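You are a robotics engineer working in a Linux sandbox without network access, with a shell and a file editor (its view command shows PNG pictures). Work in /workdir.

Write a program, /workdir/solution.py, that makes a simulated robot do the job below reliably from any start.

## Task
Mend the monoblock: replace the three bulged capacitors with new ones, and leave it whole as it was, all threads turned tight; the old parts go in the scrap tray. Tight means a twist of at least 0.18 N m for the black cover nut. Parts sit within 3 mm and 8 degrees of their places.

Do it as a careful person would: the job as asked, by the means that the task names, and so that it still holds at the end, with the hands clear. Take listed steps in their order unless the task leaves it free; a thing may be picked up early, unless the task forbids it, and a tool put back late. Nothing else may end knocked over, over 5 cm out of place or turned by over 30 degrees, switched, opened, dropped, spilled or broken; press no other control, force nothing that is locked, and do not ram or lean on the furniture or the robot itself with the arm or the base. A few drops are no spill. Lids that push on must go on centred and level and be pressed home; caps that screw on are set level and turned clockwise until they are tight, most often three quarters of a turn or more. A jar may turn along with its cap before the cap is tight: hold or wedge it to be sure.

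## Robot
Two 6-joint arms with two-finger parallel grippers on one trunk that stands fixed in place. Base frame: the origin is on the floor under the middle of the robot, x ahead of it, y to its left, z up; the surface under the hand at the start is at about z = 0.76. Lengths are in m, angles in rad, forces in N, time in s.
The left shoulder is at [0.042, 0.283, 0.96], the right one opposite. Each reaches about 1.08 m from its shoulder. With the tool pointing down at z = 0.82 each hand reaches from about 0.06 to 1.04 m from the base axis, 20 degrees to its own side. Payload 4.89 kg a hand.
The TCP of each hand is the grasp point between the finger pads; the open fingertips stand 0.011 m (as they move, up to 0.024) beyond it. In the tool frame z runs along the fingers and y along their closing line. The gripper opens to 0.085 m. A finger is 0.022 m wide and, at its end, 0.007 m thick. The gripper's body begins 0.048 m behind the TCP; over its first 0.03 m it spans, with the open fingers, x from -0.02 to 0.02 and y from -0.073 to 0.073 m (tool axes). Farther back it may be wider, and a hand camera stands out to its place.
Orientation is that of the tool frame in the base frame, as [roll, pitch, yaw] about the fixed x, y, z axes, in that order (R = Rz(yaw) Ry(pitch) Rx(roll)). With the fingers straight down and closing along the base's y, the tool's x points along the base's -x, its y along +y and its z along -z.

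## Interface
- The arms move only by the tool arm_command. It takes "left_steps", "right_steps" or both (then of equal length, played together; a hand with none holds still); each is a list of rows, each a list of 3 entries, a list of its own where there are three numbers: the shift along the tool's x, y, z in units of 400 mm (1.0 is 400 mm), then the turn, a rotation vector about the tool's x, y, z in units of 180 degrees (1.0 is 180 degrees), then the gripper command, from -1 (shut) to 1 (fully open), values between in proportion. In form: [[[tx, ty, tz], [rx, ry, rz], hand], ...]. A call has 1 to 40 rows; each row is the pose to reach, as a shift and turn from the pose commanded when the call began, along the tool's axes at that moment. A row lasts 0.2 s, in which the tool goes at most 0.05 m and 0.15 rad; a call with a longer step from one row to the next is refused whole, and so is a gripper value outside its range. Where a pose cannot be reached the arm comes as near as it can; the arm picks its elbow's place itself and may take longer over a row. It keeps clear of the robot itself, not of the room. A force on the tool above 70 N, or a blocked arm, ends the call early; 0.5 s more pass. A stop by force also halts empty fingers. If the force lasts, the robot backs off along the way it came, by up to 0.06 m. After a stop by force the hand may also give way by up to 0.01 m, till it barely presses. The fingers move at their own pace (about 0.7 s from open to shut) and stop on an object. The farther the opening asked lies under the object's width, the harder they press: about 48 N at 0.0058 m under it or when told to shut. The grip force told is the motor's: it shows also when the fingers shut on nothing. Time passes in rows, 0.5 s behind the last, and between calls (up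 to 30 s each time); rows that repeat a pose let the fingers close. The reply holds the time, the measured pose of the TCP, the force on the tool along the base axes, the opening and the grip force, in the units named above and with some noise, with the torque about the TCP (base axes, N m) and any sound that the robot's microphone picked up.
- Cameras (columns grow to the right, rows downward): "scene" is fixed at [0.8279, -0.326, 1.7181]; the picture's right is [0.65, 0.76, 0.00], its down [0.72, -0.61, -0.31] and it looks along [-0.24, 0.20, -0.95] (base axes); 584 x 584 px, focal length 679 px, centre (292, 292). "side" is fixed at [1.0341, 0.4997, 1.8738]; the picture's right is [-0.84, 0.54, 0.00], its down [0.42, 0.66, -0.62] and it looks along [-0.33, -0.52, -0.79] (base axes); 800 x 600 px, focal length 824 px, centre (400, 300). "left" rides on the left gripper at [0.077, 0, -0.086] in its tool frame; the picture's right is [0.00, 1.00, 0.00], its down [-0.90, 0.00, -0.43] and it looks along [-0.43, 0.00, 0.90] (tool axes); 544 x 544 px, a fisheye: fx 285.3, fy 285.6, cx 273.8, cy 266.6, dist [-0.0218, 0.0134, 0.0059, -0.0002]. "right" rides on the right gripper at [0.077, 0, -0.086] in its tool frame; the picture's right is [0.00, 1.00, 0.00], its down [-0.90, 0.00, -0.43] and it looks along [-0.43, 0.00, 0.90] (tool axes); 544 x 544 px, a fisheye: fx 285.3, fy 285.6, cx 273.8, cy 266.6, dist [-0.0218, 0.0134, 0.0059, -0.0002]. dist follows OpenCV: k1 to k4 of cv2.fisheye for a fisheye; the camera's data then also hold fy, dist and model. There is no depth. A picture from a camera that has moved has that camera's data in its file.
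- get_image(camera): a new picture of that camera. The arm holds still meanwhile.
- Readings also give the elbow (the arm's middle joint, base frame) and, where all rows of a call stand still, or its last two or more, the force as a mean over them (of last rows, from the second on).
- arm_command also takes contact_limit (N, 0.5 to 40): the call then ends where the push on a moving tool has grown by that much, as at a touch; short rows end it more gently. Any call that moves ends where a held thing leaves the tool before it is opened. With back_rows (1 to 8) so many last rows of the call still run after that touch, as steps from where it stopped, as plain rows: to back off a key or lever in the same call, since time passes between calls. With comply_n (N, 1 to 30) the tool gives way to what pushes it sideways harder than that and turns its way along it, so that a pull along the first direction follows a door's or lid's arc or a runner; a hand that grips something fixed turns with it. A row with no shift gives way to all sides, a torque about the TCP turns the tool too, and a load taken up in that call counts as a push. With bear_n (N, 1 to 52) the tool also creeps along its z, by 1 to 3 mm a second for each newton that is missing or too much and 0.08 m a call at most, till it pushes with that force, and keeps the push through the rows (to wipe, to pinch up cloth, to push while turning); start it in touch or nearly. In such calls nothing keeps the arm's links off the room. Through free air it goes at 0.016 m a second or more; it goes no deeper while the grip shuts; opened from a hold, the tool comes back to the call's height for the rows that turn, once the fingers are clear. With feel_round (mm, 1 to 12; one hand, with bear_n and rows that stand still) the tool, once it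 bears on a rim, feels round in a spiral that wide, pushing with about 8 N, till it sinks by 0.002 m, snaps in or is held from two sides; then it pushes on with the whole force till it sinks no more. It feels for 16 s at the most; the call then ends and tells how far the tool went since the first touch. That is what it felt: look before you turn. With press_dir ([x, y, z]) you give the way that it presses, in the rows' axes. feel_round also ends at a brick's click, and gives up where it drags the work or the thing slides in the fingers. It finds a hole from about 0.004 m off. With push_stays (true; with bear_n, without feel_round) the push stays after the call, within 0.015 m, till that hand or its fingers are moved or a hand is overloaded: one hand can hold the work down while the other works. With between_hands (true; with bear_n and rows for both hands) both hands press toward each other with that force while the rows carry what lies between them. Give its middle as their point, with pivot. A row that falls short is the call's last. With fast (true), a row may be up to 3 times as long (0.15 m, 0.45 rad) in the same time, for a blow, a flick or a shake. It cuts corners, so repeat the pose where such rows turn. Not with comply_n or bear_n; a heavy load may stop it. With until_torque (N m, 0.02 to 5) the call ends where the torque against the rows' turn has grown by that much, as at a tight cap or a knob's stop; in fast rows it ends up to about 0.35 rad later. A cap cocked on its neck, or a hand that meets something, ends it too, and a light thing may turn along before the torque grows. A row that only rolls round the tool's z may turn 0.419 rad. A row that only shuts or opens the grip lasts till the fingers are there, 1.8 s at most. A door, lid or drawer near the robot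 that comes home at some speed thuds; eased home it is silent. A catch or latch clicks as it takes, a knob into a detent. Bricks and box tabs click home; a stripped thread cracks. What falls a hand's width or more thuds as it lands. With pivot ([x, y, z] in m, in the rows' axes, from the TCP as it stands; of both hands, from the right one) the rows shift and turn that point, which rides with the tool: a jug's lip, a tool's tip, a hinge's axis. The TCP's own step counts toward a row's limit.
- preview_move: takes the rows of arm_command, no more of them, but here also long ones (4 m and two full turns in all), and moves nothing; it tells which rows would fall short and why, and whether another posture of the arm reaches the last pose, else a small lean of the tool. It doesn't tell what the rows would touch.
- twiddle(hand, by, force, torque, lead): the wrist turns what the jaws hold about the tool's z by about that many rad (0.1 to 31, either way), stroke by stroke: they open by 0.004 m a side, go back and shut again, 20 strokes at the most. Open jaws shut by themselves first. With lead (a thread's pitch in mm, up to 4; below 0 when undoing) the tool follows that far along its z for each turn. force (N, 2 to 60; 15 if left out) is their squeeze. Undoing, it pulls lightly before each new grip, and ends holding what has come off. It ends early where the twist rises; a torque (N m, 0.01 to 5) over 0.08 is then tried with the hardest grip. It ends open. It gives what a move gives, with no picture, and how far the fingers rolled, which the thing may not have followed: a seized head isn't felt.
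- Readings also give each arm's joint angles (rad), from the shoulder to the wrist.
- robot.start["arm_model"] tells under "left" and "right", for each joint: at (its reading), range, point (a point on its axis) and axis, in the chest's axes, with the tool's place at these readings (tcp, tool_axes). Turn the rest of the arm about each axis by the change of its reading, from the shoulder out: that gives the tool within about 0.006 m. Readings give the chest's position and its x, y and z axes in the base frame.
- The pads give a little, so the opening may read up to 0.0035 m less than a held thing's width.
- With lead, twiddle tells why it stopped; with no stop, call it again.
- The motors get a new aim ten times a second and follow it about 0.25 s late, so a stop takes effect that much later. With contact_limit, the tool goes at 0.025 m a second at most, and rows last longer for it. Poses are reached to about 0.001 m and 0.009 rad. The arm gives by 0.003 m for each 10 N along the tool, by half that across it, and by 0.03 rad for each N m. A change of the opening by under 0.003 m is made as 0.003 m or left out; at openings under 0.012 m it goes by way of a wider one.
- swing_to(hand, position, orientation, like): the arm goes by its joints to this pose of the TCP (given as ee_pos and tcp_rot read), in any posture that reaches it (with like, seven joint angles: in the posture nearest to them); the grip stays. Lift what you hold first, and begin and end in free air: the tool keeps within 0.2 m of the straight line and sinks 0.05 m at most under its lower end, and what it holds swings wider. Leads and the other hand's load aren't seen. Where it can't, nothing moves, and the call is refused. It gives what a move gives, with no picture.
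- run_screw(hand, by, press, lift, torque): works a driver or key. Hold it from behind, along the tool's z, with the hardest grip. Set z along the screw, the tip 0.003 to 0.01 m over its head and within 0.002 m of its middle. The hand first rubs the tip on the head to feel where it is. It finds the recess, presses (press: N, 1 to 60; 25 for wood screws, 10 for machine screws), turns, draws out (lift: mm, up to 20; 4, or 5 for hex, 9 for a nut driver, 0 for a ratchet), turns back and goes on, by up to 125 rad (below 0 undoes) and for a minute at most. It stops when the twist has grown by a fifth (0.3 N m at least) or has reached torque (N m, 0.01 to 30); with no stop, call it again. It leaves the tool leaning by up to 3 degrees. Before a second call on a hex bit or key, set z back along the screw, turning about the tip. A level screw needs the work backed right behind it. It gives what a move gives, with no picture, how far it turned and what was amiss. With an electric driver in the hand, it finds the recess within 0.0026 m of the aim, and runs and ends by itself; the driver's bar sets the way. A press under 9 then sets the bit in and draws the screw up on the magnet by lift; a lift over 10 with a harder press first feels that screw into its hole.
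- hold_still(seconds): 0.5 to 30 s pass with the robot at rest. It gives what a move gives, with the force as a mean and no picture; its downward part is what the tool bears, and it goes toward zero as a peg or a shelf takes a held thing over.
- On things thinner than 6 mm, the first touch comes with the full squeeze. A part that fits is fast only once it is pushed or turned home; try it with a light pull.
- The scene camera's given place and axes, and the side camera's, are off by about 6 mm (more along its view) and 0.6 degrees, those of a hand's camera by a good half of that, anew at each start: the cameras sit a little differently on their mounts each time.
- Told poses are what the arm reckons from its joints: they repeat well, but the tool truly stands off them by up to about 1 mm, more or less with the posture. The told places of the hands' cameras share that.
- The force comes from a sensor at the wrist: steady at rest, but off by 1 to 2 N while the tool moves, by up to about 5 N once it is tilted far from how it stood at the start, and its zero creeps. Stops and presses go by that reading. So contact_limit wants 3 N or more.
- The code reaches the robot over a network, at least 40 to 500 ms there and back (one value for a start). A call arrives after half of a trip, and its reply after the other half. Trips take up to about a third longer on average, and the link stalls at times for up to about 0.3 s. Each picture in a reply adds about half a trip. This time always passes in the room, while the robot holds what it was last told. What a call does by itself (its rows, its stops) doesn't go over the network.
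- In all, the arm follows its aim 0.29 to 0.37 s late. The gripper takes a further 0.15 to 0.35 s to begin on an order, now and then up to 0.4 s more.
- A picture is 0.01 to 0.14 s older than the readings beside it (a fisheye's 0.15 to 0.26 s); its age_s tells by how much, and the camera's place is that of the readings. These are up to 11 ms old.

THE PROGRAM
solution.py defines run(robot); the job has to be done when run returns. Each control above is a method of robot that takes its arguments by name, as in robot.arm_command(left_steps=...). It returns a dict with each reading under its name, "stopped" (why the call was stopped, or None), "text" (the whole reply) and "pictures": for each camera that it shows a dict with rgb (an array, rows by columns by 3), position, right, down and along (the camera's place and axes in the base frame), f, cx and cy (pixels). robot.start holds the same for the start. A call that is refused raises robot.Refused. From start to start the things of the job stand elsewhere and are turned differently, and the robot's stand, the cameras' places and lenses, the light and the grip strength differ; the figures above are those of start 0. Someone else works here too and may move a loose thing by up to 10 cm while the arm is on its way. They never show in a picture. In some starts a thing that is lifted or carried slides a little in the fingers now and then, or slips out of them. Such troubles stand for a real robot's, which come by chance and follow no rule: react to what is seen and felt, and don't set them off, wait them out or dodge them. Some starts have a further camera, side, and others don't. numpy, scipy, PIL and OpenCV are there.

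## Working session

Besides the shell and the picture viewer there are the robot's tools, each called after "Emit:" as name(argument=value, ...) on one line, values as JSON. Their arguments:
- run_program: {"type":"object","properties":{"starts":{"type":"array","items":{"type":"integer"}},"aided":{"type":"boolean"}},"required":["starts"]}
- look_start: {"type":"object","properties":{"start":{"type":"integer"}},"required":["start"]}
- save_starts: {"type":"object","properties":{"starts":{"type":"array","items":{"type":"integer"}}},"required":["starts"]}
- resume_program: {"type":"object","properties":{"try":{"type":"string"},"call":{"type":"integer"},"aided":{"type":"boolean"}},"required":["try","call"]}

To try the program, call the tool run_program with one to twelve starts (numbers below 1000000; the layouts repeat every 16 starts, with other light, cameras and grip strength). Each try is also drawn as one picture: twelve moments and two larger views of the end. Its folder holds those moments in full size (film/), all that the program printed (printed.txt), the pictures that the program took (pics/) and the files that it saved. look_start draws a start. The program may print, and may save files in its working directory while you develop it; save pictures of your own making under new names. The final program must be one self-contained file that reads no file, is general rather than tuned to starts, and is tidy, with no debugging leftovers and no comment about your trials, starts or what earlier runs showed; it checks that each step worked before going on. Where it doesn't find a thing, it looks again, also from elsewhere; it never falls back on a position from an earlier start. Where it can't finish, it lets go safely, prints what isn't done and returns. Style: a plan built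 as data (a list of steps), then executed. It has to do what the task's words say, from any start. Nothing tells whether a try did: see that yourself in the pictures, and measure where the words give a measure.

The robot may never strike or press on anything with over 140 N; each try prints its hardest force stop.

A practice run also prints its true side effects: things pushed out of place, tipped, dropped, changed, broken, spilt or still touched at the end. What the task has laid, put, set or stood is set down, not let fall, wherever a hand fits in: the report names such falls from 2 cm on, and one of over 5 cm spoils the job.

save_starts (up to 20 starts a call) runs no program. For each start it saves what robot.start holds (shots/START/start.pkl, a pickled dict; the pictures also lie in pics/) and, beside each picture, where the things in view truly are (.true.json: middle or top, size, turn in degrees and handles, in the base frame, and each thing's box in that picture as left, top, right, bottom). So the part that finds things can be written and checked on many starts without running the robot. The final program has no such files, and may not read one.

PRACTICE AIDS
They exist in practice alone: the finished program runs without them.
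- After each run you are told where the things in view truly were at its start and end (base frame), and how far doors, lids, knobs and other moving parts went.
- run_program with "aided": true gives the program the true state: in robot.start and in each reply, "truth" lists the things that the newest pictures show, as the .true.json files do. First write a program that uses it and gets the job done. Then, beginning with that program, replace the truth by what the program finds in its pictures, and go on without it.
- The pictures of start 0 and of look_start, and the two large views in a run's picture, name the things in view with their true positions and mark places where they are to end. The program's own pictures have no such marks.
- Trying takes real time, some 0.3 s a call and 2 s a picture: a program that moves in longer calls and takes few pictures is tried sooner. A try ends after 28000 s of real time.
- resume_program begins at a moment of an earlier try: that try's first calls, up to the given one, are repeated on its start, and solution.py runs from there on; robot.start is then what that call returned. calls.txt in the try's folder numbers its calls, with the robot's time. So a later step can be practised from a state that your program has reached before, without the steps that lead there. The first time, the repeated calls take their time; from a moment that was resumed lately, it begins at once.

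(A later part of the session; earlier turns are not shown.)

View /workdir/tmp/a.png

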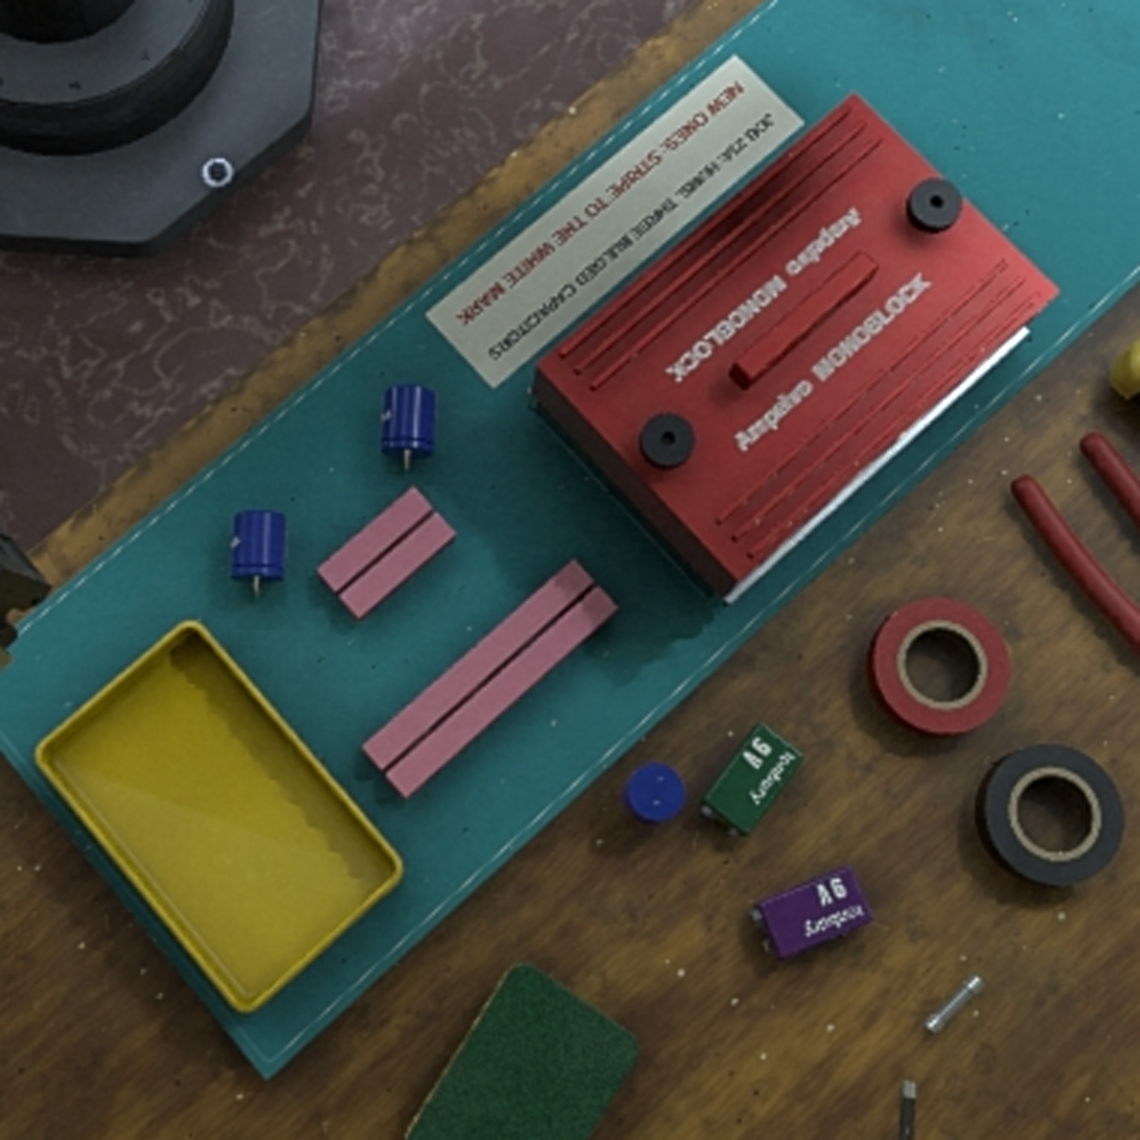

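View /workdir/tmp/m_scene0.jpg

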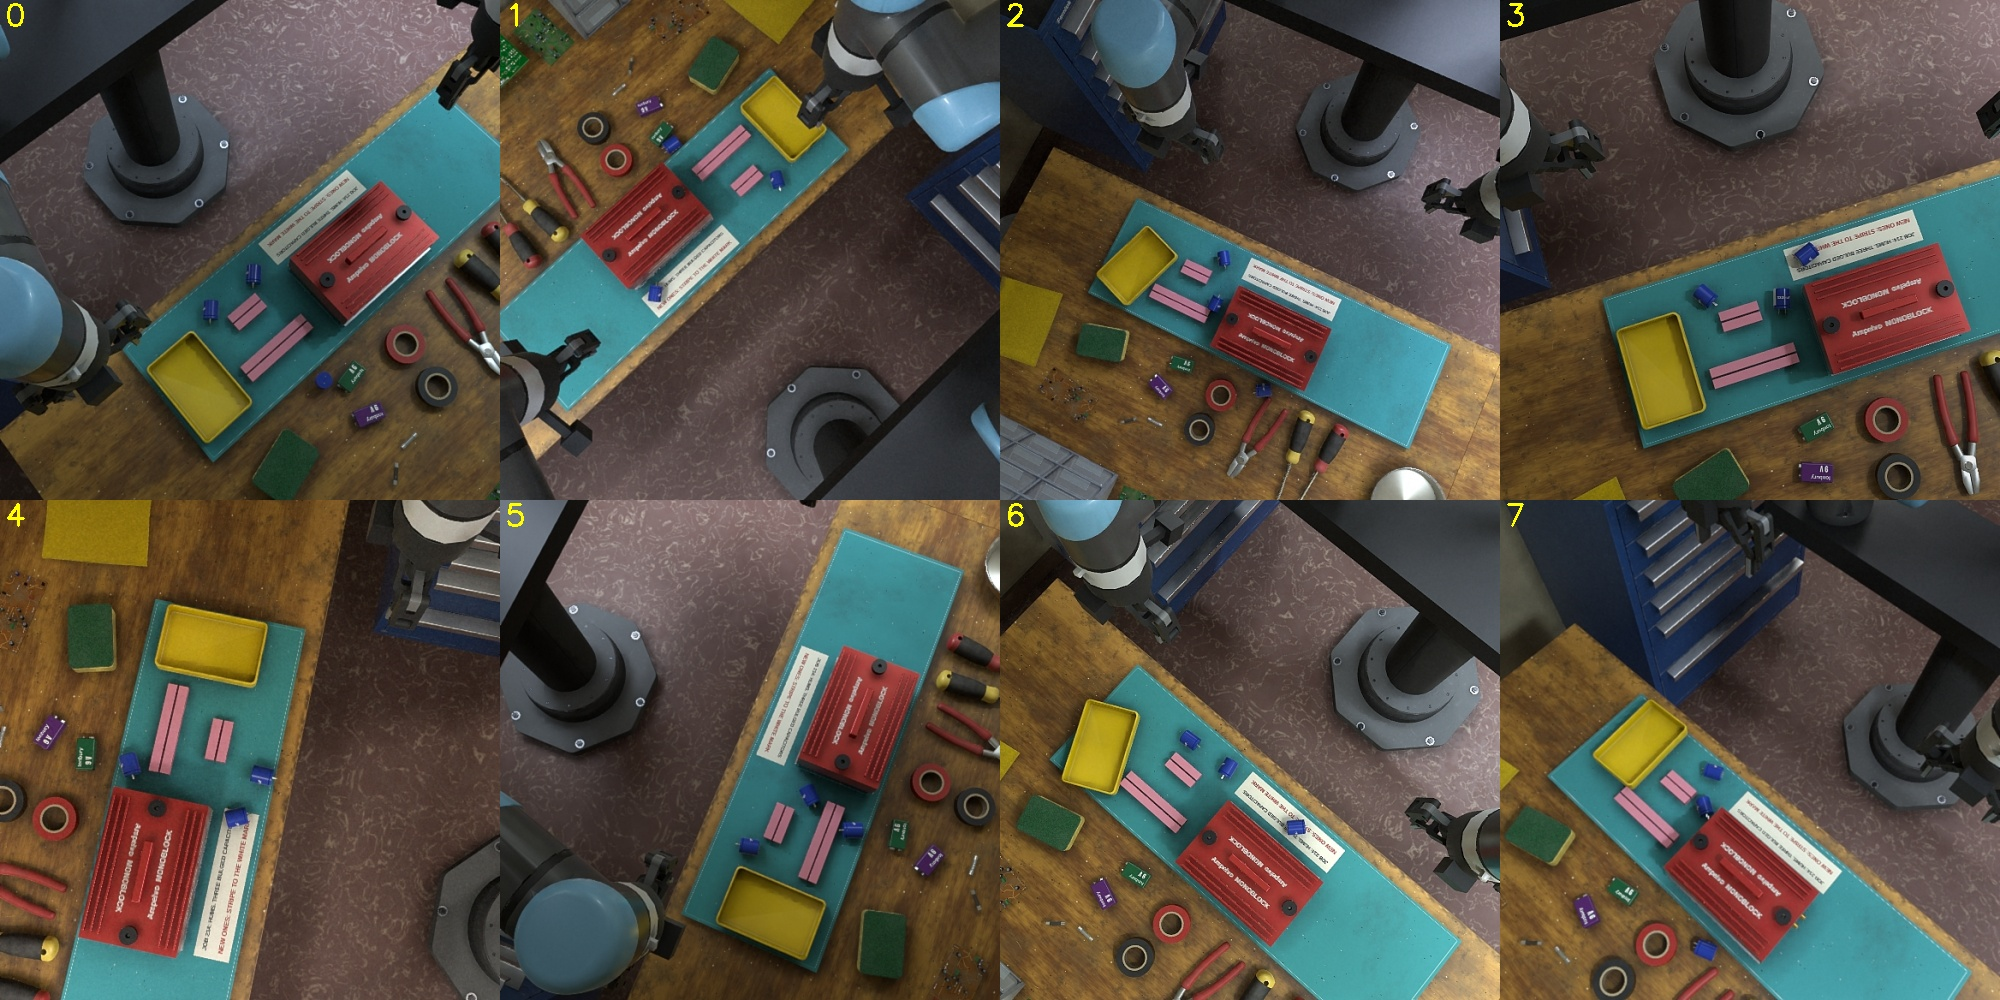

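View /workdir/tmp/m_scene1.jpg

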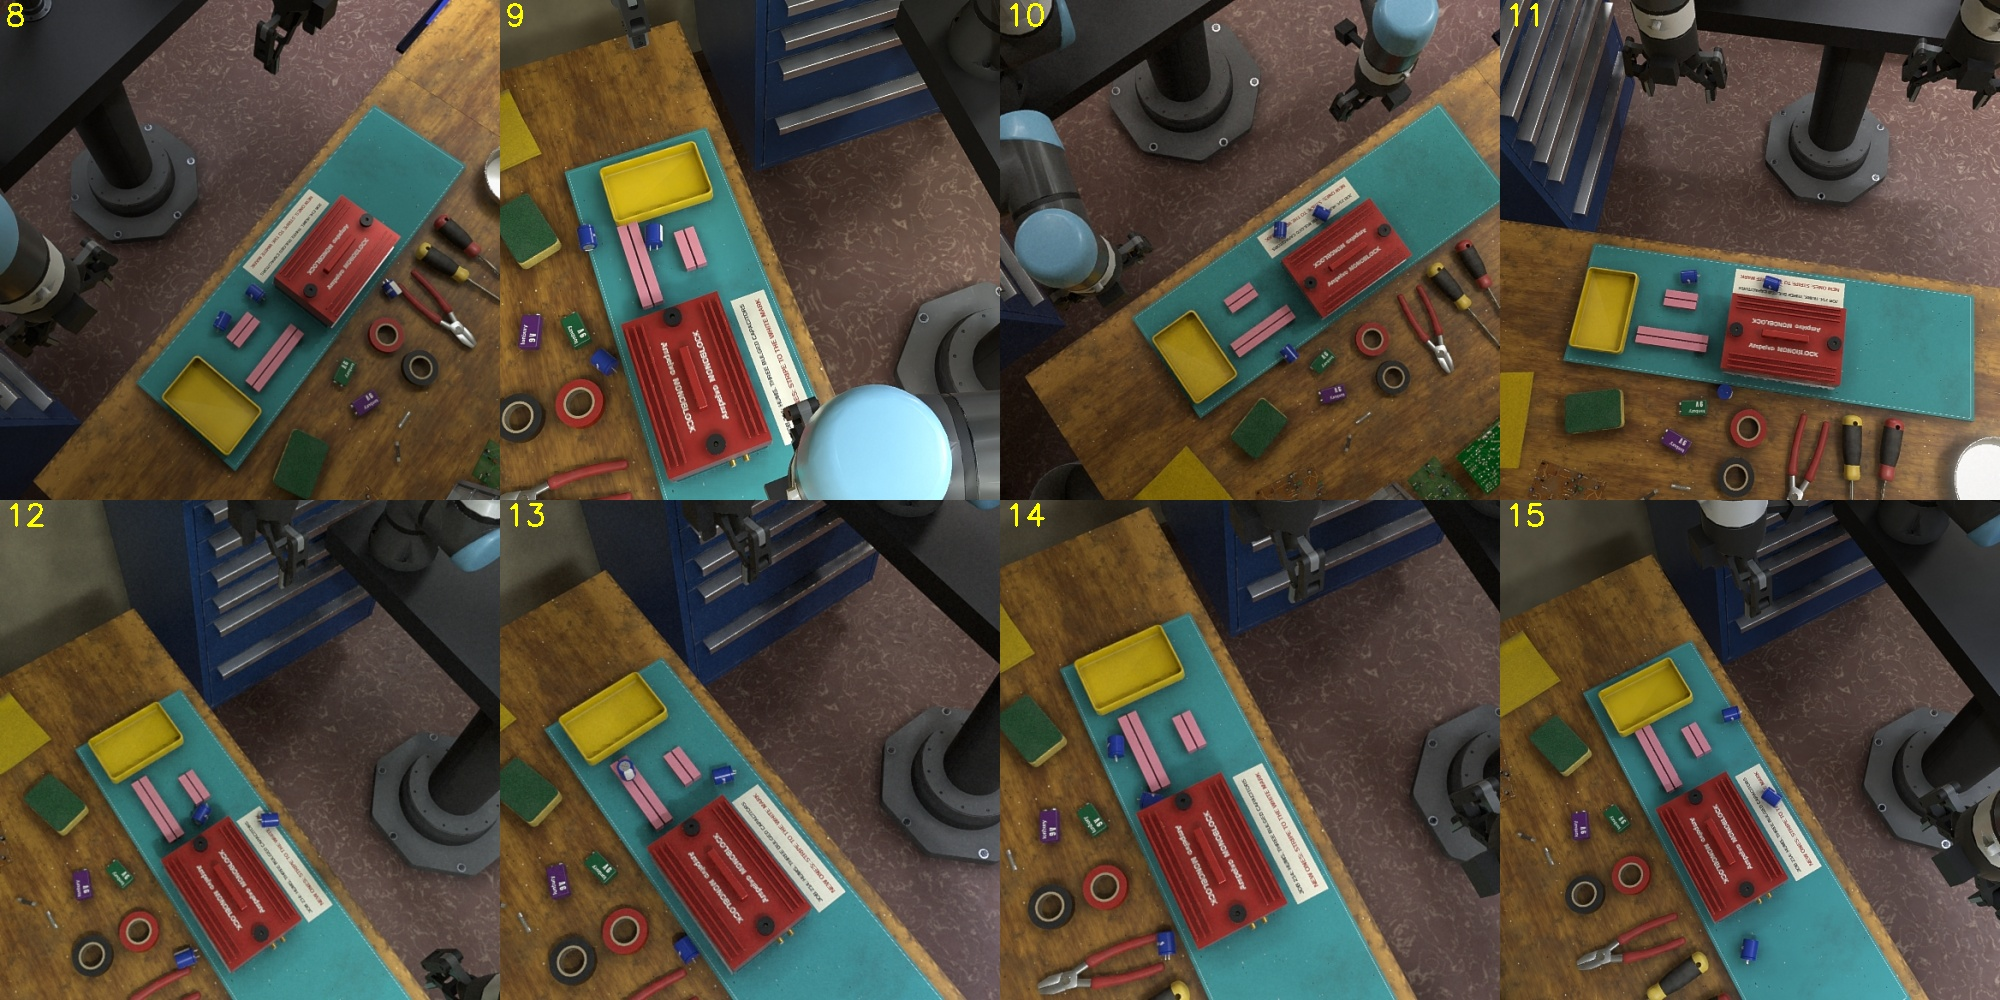

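```bash
cd /workdir; mkdir -p dev; cat > dev/lib0.py <<'E'
import numpy as np, cv2, pickle, time
from scipy.spatial.transform import Rotation as Rot

def down(yaw=0.0, tilt=0.0):
    """tool pointing down; yaw about base z; tilt about tool y"""
    return Rot.from_euler('z', yaw).as_matrix() @ np.diag([-1.0, 1, -1]) @ Rot.from_euler('y', tilt).as_matrix()

def gcmd(w): return float(np.clip(w/0.085*2-1,-1,1))

class Arm:
    def __init__(s, robot, side):
        s.r=robot; s.side=side; s.last=robot.start; s.g=gcmd(robot.start[side+'_grip_width'])
        if robot.start[side+'_grip_force']>5: s.g=-1
        s.sync()
    def sync(s):
        s.p=np.array(s.last[s.side+'_ee_pos']); s.R=Rot.from_euler('xyz',s.last[s.side+'_tcp_rot']).as_matrix()
    def get(s,k): return np.array(s.last[s.side+'_'+k])
    def show(s,tag=''):
        r=s.last
        print(tag,'t',r['t'],'p',s.get('ee_pos'),'rot',s.get('tcp_rot'),'F',s.get('force'),'T',s.get('ft_torque'),'w',s.get('grip_width'),s.get('grip_force'),'stop',r['stopped'],list(r.get('pictures',{})))
        extra=[l for l in r['text'].split('\n') if not l.startswith(('left_','right_','t:','chest'))]
        if extra: print('    ',extra)
    def move(s,p=None,R=None,w=None,step=0.04,rstep=0.13,hold=0,tag='',**kw):
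        s.sync()
        p=s.p if p is None else np.array(p,float); R=s.R if R is None else R
        if w is not None: s.g=gcmd(w)
        d=s.R.T@(p-s.p); rv=Rot.from_matrix(s.R.T@R).as_rotvec()
        n=int(max(1,np.ceil(np.linalg.norm(d)/step),np.ceil(np.linalg.norm(rv)/rstep)))
        rows=[[list(d*i/n/0.4),list(rv*i/n/np.pi),s.g] for i in range(1,n+1)]
        rows+= [rows[-1]]*hold
        s.last=s.r.arm_command(**{s.side+'_steps':rows},**kw); s.sync(); s.show(tag)
        return s.last
    def grip(s,w,tag='grip'):
        s.g=gcmd(w)
        s.last=s.r.arm_command(**{s.side+'_steps':[[[0,0,0],[0,0,0],s.g]]}); s.sync(); s.show(tag)
    def call(s,name,**kw):
        s.last=getattr(s.r,name)(hand=s.side,**kw); s.sync(); s.show(name)
    def pic(s,name,cam=None):
        r=s.r.get_image(camera=cam or s.side)
        pickle.dump(r,open(name+'.pkl','wb'))
        return r
def things(r,name): return [t for t in r['truth'] if t['name']==name] if isinstance(r['truth'],list) else [t for t in r['truth']['things'] if t['name']==name]
E
cat dev/lib0.py > solution.py; cat >> solution.py <<'E'
def run(robot):
    print(type(robot.start['truth']), str(robot.start['truth'])[:300])
    R=Arm(robot,'right'); L=Arm(robot,'left')
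    R.move([0.66,-0.253,0.88],down()); print(R.last['text'])
    R.pic('a0')
    R.move([0.66,-0.253,0.825],down()); R.pic('a1')
    R.move([0.74,-0.21,0.825],down()); R.pic('a2')
    R.move([0.74,-0.21,0.90],down())
    R.move([0.738,-0.093,0.90],down()); R.pic('a3')
    R.move([0.738,-0.093,0.876],down(),w=0.045); R.pic('a4')
    R.pic('a5','side')
    R.call('twiddle',by=-12,force=30,lead=-1.0); print(R.last['text'])
    R.pic('a6')
    print(R.last.get('truth'))
E
```

```text
(no output)
```

Emit:
run_program(starts=[0], aided=true)

```text
start 0: the program ran to its end; ended at 72 s after 14 calls; force stops 0; side effects: none; picture: runs/002_start0/film.png
truly, at the start (base frame, m): finned cover middle [0.738, -0.01, 0.835], turned -90.0 degrees; new capacitor middle [0.645, -0.253, 0.784], turned 47.0 degrees; new capacitor middle [0.845, -0.19, 0.778], turned -49.0 degrees; new capacitor middle [0.646, -0.162, 0.784], turned 46.0 degrees; black cover nut middle [0.738, 0.073, 0.855], turned -90.0 degrees; black cover nut middle [0.738, -0.093, 0.855], turned -90.0 degrees; scrap tray top [0.723, -0.342, 0.776], turned -90.0 degrees; scrap tray middle [0.723, -0.342, 0.784], turned -90.0 degrees; monoblock chassis middle [0.738, -0.007, 0.813], turned -90.0 degrees; teal job board middle [0.708, -0.03, 0.772], turned -90.0 degrees; cross screwdriver middle [0.94, 0.19, 0.775], turned -6.0 degrees; flat screwdriver middle [0.95, 0.135, 0.775], turned 5.0 degrees; sponge middle [0.9, -0.32, 0.776]; steel parts dish middle [0.92, 0.37, 0.781], turned -90.0 degrees; pliers middle [0.94, 0.042, 0.768], turned -10.0 degrees; insulating tape middle [0.89, -0.05, 0.769], turned -90.0 degrees
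truly, at the end (base frame, m): finned cover middle [0.738, -0.01, 0.835], turned -90.0 degrees; new capacitor middle [0.645, -0.253, 0.785], turned 47.0 degrees; new capacitor middle [0.845, -0.19, 0.778], turned -49.0 degrees; new capacitor middle [0.646, -0.161, 0.785], turned 46.0 degrees; black cover nut middle [0.738, 0.073, 0.855], turned -90.0 degrees; black cover nut middle [0.738, -0.093, 0.857], turned -122.0 degrees; scrap tray top [0.723, -0.342, 0.776], turned -90.0 degrees; monoblock chassis middle [0.738, -0.007, 0.813], turned -90.0 degrees; teal job board middle [0.708, -0.03, 0.772], turned -90.0 degrees; block battery middle [0.87, -0.152, 0.768], turned -80.0 degrees; insulating tape middle [0.89, -0.05, 0.769], turned -90.0 degrees; block battery middle [0.929, -0.172, 0.768], turned -110.0 degrees; pliers middle [0.94, 0.042, 0.768], turned -10.0 degrees; insulating tape middle [0.97, -0.06, 0.769], turned -90.0 degrees; scrap tray middle [0.723, -0.342, 0.784], turned -90.0 degrees; glass fuse middle [1.0, -0.15, 0.763], turned -90.0 degrees
67, 1.573, -2.29]
right_elbow: [0.3321, -0.3368, 1.276]
chest position: [0.0, 0.0001, 0.9599]
chest axes: [[1.0, 0.0, 0.0], [0.0, 1.0, 0.0], [0.0, 0.0, 1.0]]
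fingers rolled: -12.008
strokes: 6
[{'name': 'finned cover', 'centre': [0.738, -0.01, 0.835], 'size': [0.2, 0.13, 0.066], 'yaw': -90.0, 'tilt': 0, 'foot_top_z': [0.802, 0.868]}, {'name': 'new capacitor', 'centre': [0.645, -0.253, 0.785], 'size': [0.025, 0.025, 0.037], 'yaw': 47.0, 'tilt': 90, 'foot_top_z': [0.771, 0.798]}, {'name': 'new capacitor', 'centre': [0.845, -0.19, 0.778], 'size': [0.025, 0.025, 0.037], 'yaw': -49.0, 'tilt': 180, 'foot_top_z': [0.76, 0.797]}, {'name': 'new capacitor', 'centre': [0.646, -0.161, 0.785], 'size': [0.025, 0.025, 0.037], 'yaw': 46.0, 'tilt': 90, 'foot_top_z': [0.771, 0.798]}, {'name': 'black cover nut', 'centre': [0.738, 0.073, 0.855], 'size': [0.024, 0.024, 0.014], 'yaw': -90.0, 'tilt': 0, 'foot_top_z': [0.848, 0.862]}, {'name': 'black cover nut', 'centre': [0.738, -0.093, 0.857], 'size': [0.024, 0.024, 0.014], 'yaw': -122.0, 'tilt': 0, 'foot_top_z': [0.85, 0.864]}, {'name': 'scrap tray', 'top': [0.723, -0.342, 0.776], 'size': [0.086, 0.14], 'yaw': -90.0}, {'name': 'monoblock chassis', 'centre': [0.738, -0.007, 0.813], 'size': [0.207, 0.13, 0.083], 'yaw': -90.0, 'tilt': 0, 'foot_top_z': [0.772, 0.855]}, {'name': 'teal job board', 'centre': [0.708, -0.03, 0.772], 'size': [0.74, 0.23, 0.025], 'yaw': -90.0, 'tilt': 0, 'foot_top_z': [0.76, 0.785]}, {'name': 'block battery', 'centre': [0.87, -0.152, 0.768], 'size': [0.049, 0.026, 0.017], 'yaw': -80.0, 'tilt': 0, 'foot_top_z': [0.76, 0.777]}, {'name': 'insulating tape', 'centre': [0.89, -0.05, 0.769], 'size': [0.062, 0.062, 0.019], 'yaw': -90.0, 'tilt': 0, 'foot_top_z': [0.76, 0.779]}, {'name': 'block battery', 'centre': [0.929, -0.172, 0.768], 'size': [0.049, 0.026, 0.017], 'yaw': -110.0, 'tilt': 0, 'foot_top_z': [0.76, 0.777]}, {'name': 'pliers', 'centre': [0.94, 0.042, 0.768], 'size': [0.173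, 0.04, 0.016], 'yaw': -10.0, 'tilt': 1, 'foot_top_z': [0.758, 0.777], 'handles': [[0.901, 0.057, 0.767]]}, {'name': 'insulating tape', 'centre': [0.97, -0.06, 0.769], 'size': [0.062, 0.062, 0.019], 'yaw': -90.0, 'tilt': 0, 'foot_top_z': [0.76, 0.779]}, {'name': 'scrap tray', 'centre': [0.723, -0.342, 0.784], 'size': [0.095, 0.15, 0.025], 'yaw': -90.0, 'tilt': 0, 'foot_top_z': [0.772, 0.797]}, {'name': 'glass fuse', 'centre': [1.0, -0.15, 0.763], 'size': [0.032, 0.006, 0.006], 'yaw': -90.0, 'tilt': 0, 'foot_top_z': [0.76, 0.766]}]
```

```bash
cd /workdir; ls -R runs/002_start0 | head -60; cut -c1-300 runs/002_start0/printed.txt; cat runs/002_start0/calls.txt
```

```text
runs/002_start0:
a0.pkl
a1.pkl
a2.pkl
a3.pkl
a4.pkl
a5.pkl
a6.pkl
calls.txt
film
film.png
pics
printed.txt
solution.py

runs/002_start0/film:
00_0s.png
01_0s.png
02_6s.png
03_6s.png
04_6s.png
05_6s.png
06_72s.png
07_72s.png
08_72s.png
09_72s.png
10_72s.png
11_72s.png

runs/002_start0/pics:
000_left.json
000_left.png
000_right.json
000_right.png
000_scene.json
000_scene.png
000_side.json
000_side.png
002_right.json
002_right.png
004_right.json
004_right.png
006_right.json
006_right.png
010_right.json
010_right.png
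012_right.json
012_right.png
013_side.json
013_side.png
016_right.json
016_right.png
<class 'list'> [{'name': 'finned cover', 'centre': [0.738, -0.01, 0.835], 'size': [0.2, 0.13, 0.066], 'yaw': -90.0, 'tilt': 0, 'foot_top_z': [0.802, 0.868]}, {'name': 'new capacitor', 'centre': [0.645, -0.253, 0.784], 'size': [0.025, 0.025, 0.037], 'yaw': 47.0, 'tilt': 90, 'foot_top_z': [0.772, 0.79
 t 1.9 p [ 0.6596 -0.2518  0.8797] rot [-3.138  0.     3.141] F [ 0.7 -0.4 -0.2] T [0.06 0.06 0.01] w 0.0853 0.0 stop None []
     ["right joints allow a turn about the tool's z of: [2.967, -2.967]"]
t: 1.9
left_ee_pos: [0.6805, 0.2039, 1.0226]
left_tcp_rot: [-3.141, 0.0, -3.142]
left_force: [-0.1, 0.1, 0.1]
left_ft_torque: [0.0, -0.02, 0.0]
left_grip_width: 0.0853
left_grip_force: 0.0
left_joint angles: [0.129, 0.389, 0.0, 1.408, 1.799, 1.571, 0.129]
left_elbow: [0.2189, 0.392, 1.353]
right_ee_pos: [0.6596, -0.2518, 0.8797]
right_tcp_rot: [-3.138, 0.0, 3.141]
right_force: [0.7, -0.4, -0.2]
right_ft_torque: [0.06, 0.06, 0.01]
right_grip_width: 0.0853
right_grip_force: 0.0
right_joint angles: [0.058, 0.45, 0.0, 1.719, 2.169, 1.574, 0.058]
right_elbow: [0.2441, -0.4021, 1.343]
right joints allow a turn about the tool's z of: [2.967, -2.967]
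chest position: [0.0, 0.0002, 0.9599]
chest axes: [[1.0, 0.0001, 0.0], [-0.0001, 1.0, -0.0001], [0.0, 0.0001, 1.0]]
 t 3.1 p [ 0.6602 -0.2538  0.8253] rot [3.136 0.    3.142] F [ 0.2 -0.2  1. ] T [ 0.03  0.02 -0.01] w 0.0853 0.1 stop None []
     ["right joints allow a turn about the tool's z of: [2.967, -2.967]"]
 t 4.4 p [ 0.74   -0.2092  0.8254] rot [-3.138e+00  2.000e-03  3.141e+00] F [-0.1 -0.3  0.3] T [ 0.05 -0.05 -0.01] w 0.0853 0.1 stop None []
     ["right joints allow a turn about the tool's z of: [2.793, -3.142]"]
 t 5.6 p [ 0.7399 -0.2112  0.9001] rot [ 3.138 -0.004 -3.141] F [ 0.5 -0.4 -0.6] T [ 0.07  0.06 -0.01] w 0.0853 0.0 stop None []
     ["right joints allow a turn about the tool's z of: [2.967, -3.142]"]
 t 6.9 p [ 0.7386 -0.092   0.8991] rot [-3.138e+00  2.000e-03  3.141e+00] F [ 0.5  0.3 -0.2] T [-0.04  0.05  0.  ] w 0.0853 0.0 stop None []
     ["right joints allow a turn about the tool's z of: [2.793, -3.316]"]
 t 8.5 p [ 0.7379 -0.0937  0.8764] rot [ 3.140e+00 -1.000e-03  3.142e+00] F [ 0.7  0.  -0.1] T [0.01 0.1  0.  ] w 0.0453 0.0 stop None []
     ["right joints allow a turn about the tool's z of: [2.793, -3.316]"]
twiddle t 71.6 p [ 0.7384 -0.0932  0.8781] rot [ 3.131  0.005 -0.581] F [ 0.4 -0.3 -0.1] T [0.05 0.05 0.  ] w 0.0357 0.3 stop None []
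     ['fingers rolled: -12.008', 'strokes: 6']
t: 71.6
left_ee_pos: [0.6806, 0.204, 1.0225]
left_tcp_rot: [-3.141, 0.0, -3.142]
left_force: [-0.5, -0.5, -0.8]
left_mean force: [-0.1, -0.49, -0.67]
left_ft_torque: [0.08, -0.08, 0.01]
left_grip_width: 0.0853
left_grip_force: 0.1
left_joint angles: [0.129, 0.389, 0.0, 1.408, 1.799, 1.571, 0.129]
left_elbow: [0.2189, 0.392, 1.353]
right_ee_pos: [0.7384, -0.0932, 0.8781]
right_tcp_rot: [3.131, 0.005, -0.581]
right_force: [0.4, -0.3, -0.1]
right_mean force: [0.3, -0.19, -0.2]
right_ft_torque: [0.05, 0.05, 0.0]
right_grip_width: 0.0357
right_grip_force: 0.3
right_joint angles: [0.271, 0.731, 0.0, 1.246, 1.967, 1.573, -2.29]
right_elbow: [0.3321, -0.3368, 1.276]
chest position: [0.0, 0.0001, 0.9599]
chest axes: [[1.0, 0.0, 0.0], [0.0, 1.0, 0.0], [0.0, 0.0, 1.0]]
fingers rolled: -12.008
strokes: 6
[{'name': 'finned cover', 'centre': [0.738, -0.01, 0.835], 'size': [0.2, 0.13, 0.066], 'yaw': -90.0, 'tilt': 0, 'foot_top_z': [0.802, 0.868]}, {'name': 'new capacitor', 'centre': [0.645, -0.253, 0.785], 'size': [0.025, 0.025, 0.037], 'yaw': 47.0, 'tilt': 90, 'foot_top_z': [0.771, 0.798]}, {'name': '
1 1.9 s arm_command
2 1.9 s get_image
3 3.1 s arm_command
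4 3.1 s get_image
5 4.4 s arm_command
6 4.5 s get_image
7 5.6 s arm_command
8 6.9 s arm_command
9 7.0 s get_image
10 8.5 s arm_command
11 8.5 s get_image
12 8.6 s get_image
13 71.6 s twiddle
14 71.7 s get_image
```

```bash
cd /workdir; cat > tmp/m.py <<'E'
import cv2,numpy as np,sys
# usage: m.py out cols scale [crop x0,y0,x1,y1] files...
out=sys.argv[1]; cols=int(sys.argv[2]); sc=float(sys.argv[3]); a=sys.argv[4:]; crop=None
if ',' in a[0]: crop=list(map(int,a[0].split(','))); a=a[1:]
ims=[]
for f in a:
    im=cv2.imread(f)
    if crop: im=im[crop[1]:crop[3],crop[0]:crop[2]]
    im=cv2.resize(im,None,fx=sc,fy=sc,interpolation=cv2.INTER_CUBIC if sc>1 else cv2.INTER_AREA)
    cv2.putText(im,'/'.join(f.split('/')[-3:]).replace('pics/','')[-30:],(3,14),0,0.45,(0,255,255),1); ims.append(im)
h=max(i.shape[0] for i in ims); w=max(i.shape[1] for i in ims)
ims=[cv2.copyMakeBorder(i,0,h-i.shape[0],0,w-i.shape[1],0) for i in ims]
while len(ims)%cols: ims.append(np.zeros_like(ims[0]))
cv2.imwrite(out,np.vstack([np.hstack(ims[i:i+cols]) for i in range(0,len(ims),cols)]))
E
P=runs/002_start0/pics; python3 tmp/m.py tmp/a.jpg 2 1.7 $P/002_right.png $P/004_right.png $P/006_right.png $P/012_right.png
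```

```text
(no output)
```

View /workdir/tmp/a.jpg

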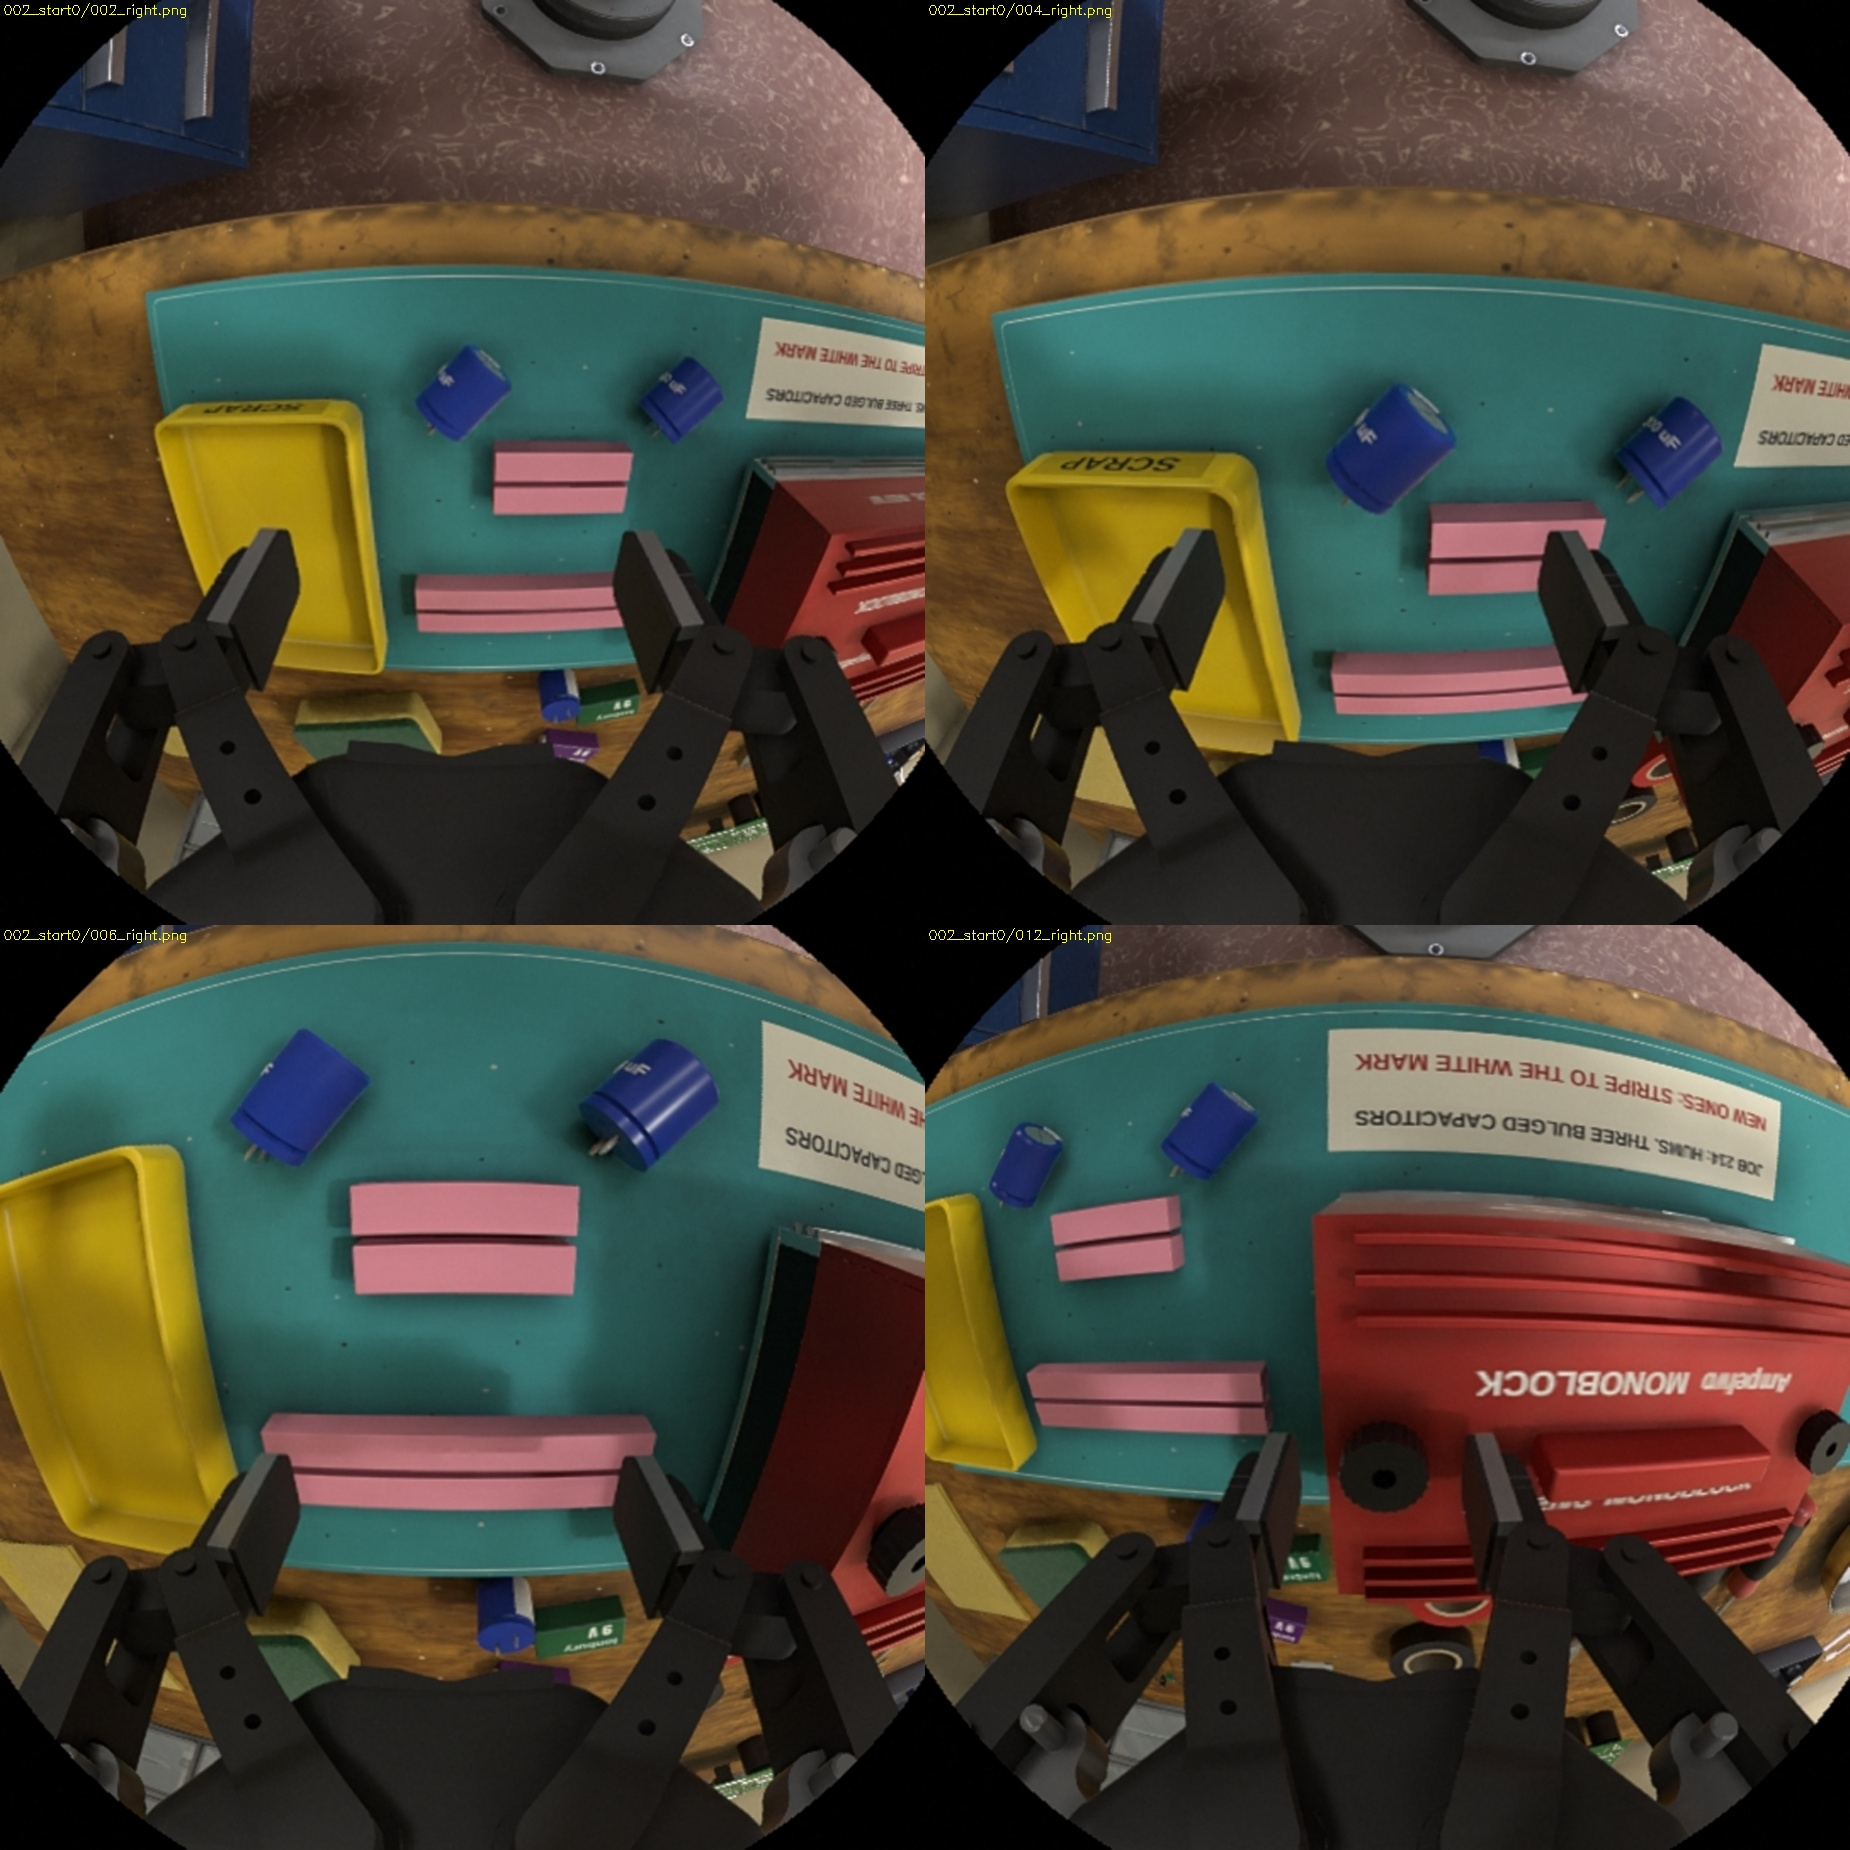

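```bash
cd /workdir; python3 - <<'E'
s=open('dev/lib0.py').read()
s=s.replace("""        s.sync()
        p=s.p if""","""        p=s.p if""")
s=s.replace("""**kw); s.sync(); s.show(tag)
        return""","""**kw); s.p,s.R=p,R
        if s.last['stopped'] or kw.get('bear_n') or kw.get('comply_n'): s.sync()
        s.show(tag)
        return""")
s=s.replace("""s.g]]}); s.sync(); s.show(tag)""","""s.g]]}); s.show(tag)""")
s=s.replace("""if not l.startswith(('left_','right_','t:','chest'))""","""if not l.startswith(('left_','right_','t:','chest','right joints','left joints'))""")
s=s.replace("""**kw); s.sync(); s.show(name)""","""**kw); s.sync(); s.show(name); s.g=-1 if s.get('grip_force')>3 else gcmd(s.get('grip_width'))""")
s+='''
def tr(r,words=('nut','cover','capac')):
    for t in r['truth']:
        if any(w in t['name'] for w in words): print('      T',t)
'''
open('dev/lib0.py','w').write(s)
E
cat dev/lib0.py > solution.py; cat >> solution.py <<'E'
def run(robot):
    R=Arm(robot,'right'); L=Arm(robot,'left')
    R.call('twiddle',by=-31,force=30,lead=-1.0)
    tr(R.pic('a6'),['nut'])
    if R.get('grip_force')<3:
        R.call('twiddle',by=-31,force=30,lead=-1.0)
        tr(R.pic('a7'),['nut'])
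    R.move(R.p+[0,0,0.03]); tr(R.pic('a8'),['nut'])
E
```

```text
(no output)
```

Emit:
resume_program(try="runs/002_start0", call=14, aided=true)

```text
start 0: the program ran to its end; ended at 200 s after 6 calls; force stops 0; side effects: none; picture: runs/003_start0/film.png
truly, at the start (base frame, m): finned cover middle [0.738, -0.01, 0.835], turned -90.0 degrees; new capacitor middle [0.645, -0.253, 0.784], turned 47.0 degrees; new capacitor middle [0.845, -0.19, 0.778], turned -49.0 degrees; new capacitor middle [0.646, -0.162, 0.784], turned 46.0 degrees; black cover nut middle [0.738, 0.073, 0.855], turned -90.0 degrees; black cover nut middle [0.738, -0.093, 0.855], turned -90.0 degrees; scrap tray top [0.723, -0.342, 0.776], turned -90.0 degrees; scrap tray middle [0.723, -0.342, 0.784], turned -90.0 degrees; monoblock chassis middle [0.738, -0.007, 0.813], turned -90.0 degrees; teal job board middle [0.708, -0.03, 0.772], turned -90.0 degrees; cross screwdriver middle [0.94, 0.19, 0.775], turned -6.0 degrees; flat screwdriver middle [0.95, 0.135, 0.775], turned 5.0 degrees; sponge middle [0.9, -0.32, 0.776]; steel parts dish middle [0.92, 0.37, 0.781], turned -90.0 degrees; pliers middle [0.94, 0.042, 0.768], turned -10.0 degrees; insulating tape middle [0.89, -0.05, 0.769], turned -90.0 degrees
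truly, at the end (base frame, m): finned cover middle [0.738, -0.01, 0.835], turned -90.0 degrees; new capacitor middle [0.645, -0.253, 0.785], turned 47.0 degrees; new capacitor middle [0.845, -0.19, 0.778], turned -49.0 degrees; new capacitor middle [0.646, -0.161, 0.785], turned 46.0 degrees; black cover nut middle [0.738, 0.073, 0.855], turned -90.0 degrees; black cover nut middle [0.738, -0.093, 0.861], turned -101.0 degrees; scrap tray top [0.723, -0.342, 0.776], turned -90.0 degrees; monoblock chassis middle [0.738, -0.007, 0.813], turned -90.0 degrees; teal job board middle [0.708, -0.03, 0.772], turned -90.0 degrees; block battery middle [0.87, -0.152, 0.768], turned -80.0 degrees; insulating tape middle [0.89, -0.05, 0.769], turned -90.0 degrees; block battery middle [0.929, -0.172, 0.768], turned -110.0 degrees; pliers middle [0.94, 0.042, 0.768], turned -10.0 degrees; insulating tape middle [0.97, -0.06, 0.769], turned -90.0 degrees; scrap tray middle [0.723, -0.342, 0.784], turned -90.0 degrees; glass fuse middle [1.0, -0.15, 0.763], turned -90.0 degrees
twiddle t 135.1 p [ 0.738  -0.0931  0.8809] rot [-3.14   0.    -0.229] F [ 0.4  0.2 -0.2] T [-0.02  0.04  0.  ] w 0.0357 0.1 stop None []
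     ['fingers rolled: -12.915', 'strokes: 5']
      T {'name': 'black cover nut', 'centre': [0.738, 0.073, 0.855], 'size': [0.024, 0.024, 0.014], 'yaw': -90.0, 'tilt': 0, 'foot_top_z': [0.848, 0.862]}
      T {'name': 'black cover nut', 'centre': [0.738, -0.093, 0.859], 'size': [0.024, 0.024, 0.014], 'yaw': -102.0, 'tilt': 0, 'foot_top_z': [0.852, 0.866]}
twiddle t 198.8 p [ 0.738  -0.0932  0.8829] rot [-3.138  0.    -0.227] F [-0.1 -0.1 -0.9] T [ 0.01 -0.03  0.  ] w 0.0357 0.2 stop None []
     ['fingers rolled: -12.566', 'strokes: 5']
      T {'name': 'black cover nut', 'centre': [0.738, 0.073, 0.855], 'size': [0.024, 0.024, 0.014], 'yaw': -90.0, 'tilt': 0, 'foot_top_z': [0.848, 0.862]}
      T {'name': 'black cover nut', 'centre': [0.738, -0.093, 0.861], 'size': [0.024, 0.024, 0.014], 'yaw': -101.0, 'tilt': 0, 'foot_top_z': [0.854, 0.868]}
 t 199.7 p [ 0.7379 -0.0931  0.9126] rot [-3.138  0.    -0.227] F [-0.2 -0.2  0.1] T [ 0.03 -0.03  0.  ] w 0.0357 0.1 stop None []
      T {'name': 'black cover nut', 'centre': [0.738, 0.073, 0.855], 'size': [0.024, 0.024, 0.014], 'yaw': -90.0, 'tilt': 0, 'foot_top_z': [0.848, 0.862]}
      T {'name': 'black cover nut', 'centre': [0.738, -0.093, 0.861], 'size': [0.024, 0.024, 0.014], 'yaw': -101.0, 'tilt': 0, 'foot_top_z': [0.854, 0.868]}
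```

```bash
cd /workdir; cat runs/003_start0/calls.txt; cat dev/lib0.py > solution.py; cat >> solution.py <<'E'
def run(robot):
    R=Arm(robot,'right'); L=Arm(robot,'left')
    for i in range(3):
        R.call('twiddle',by=-31,force=30,lead=-1.0)
        tr(R.pic('a6'),['nut'])
        if R.get('grip_force')>3: break
    R.move(R.p+[0,0,0.03]); tr(R.pic('a8'),['nut'])
    R.move([0.738,-0.093,0.915],down(-1.5)); R.pic('a9')
    R.move([0.738,-0.093,0.915],down(0)); R.pic('a10')
    R.move([0.72,-0.19,0.90],down(0))
    R.move([0.72,-0.19,0.81],down(0)); tr(R.pic('a11'),['nut'])
    R.move([0.72,-0.19,0.785],down(0),contact_limit=4,step=0.004); tr(R.pic('a12'),['nut'])
    R.grip(0.04)
    R.move([0.72,-0.19,0.90],down(0))
    R.move([0.738,0.073,0.90],down(0)); R.pic('a13')
    R.move([0.738,0.073,0.876],down(0))
    for i in range(6):
        R.call('twiddle',by=-31,force=30,lead=-1.0)
        tr(R.pic('a6'),['nut'])
        if R.get('grip_force')>3: break
    R.move(R.p+[0,0,0.03])
    R.move([0.738,0.073,0.915],down(0))
    R.move([0.72,-0.25,0.915],down(0))
    R.move([0.72,-0.25,0.81],down(0))
    R.move([0.72,-0.25,0.785],down(0),contact_limit=4,step=0.004)
    R.grip(0.04)
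    R.move([0.72,-0.25,0.92],down(0))
    R.move([0.738,-0.01,0.92],down(0)); R.pic('b0')
    R.move([0.738,-0.01,0.92],down(np.pi/2)); tr(R.pic('b1'))
E
```

```text
1 1.9 s arm_command
2 1.9 s get_image
3 3.1 s arm_command
4 3.1 s get_image
5 4.4 s arm_command
6 4.5 s get_image
7 5.6 s arm_command
8 6.9 s arm_command
9 7.0 s get_image
10 8.5 s arm_command
11 8.5 s get_image
12 8.6 s get_image
13 71.6 s twiddle
14 71.7 s get_image
15 135.1 s twiddle
16 135.2 s get_image
17 198.8 s twiddle
18 198.8 s get_image
19 199.7 s arm_command
20 199.8 s get_image
```

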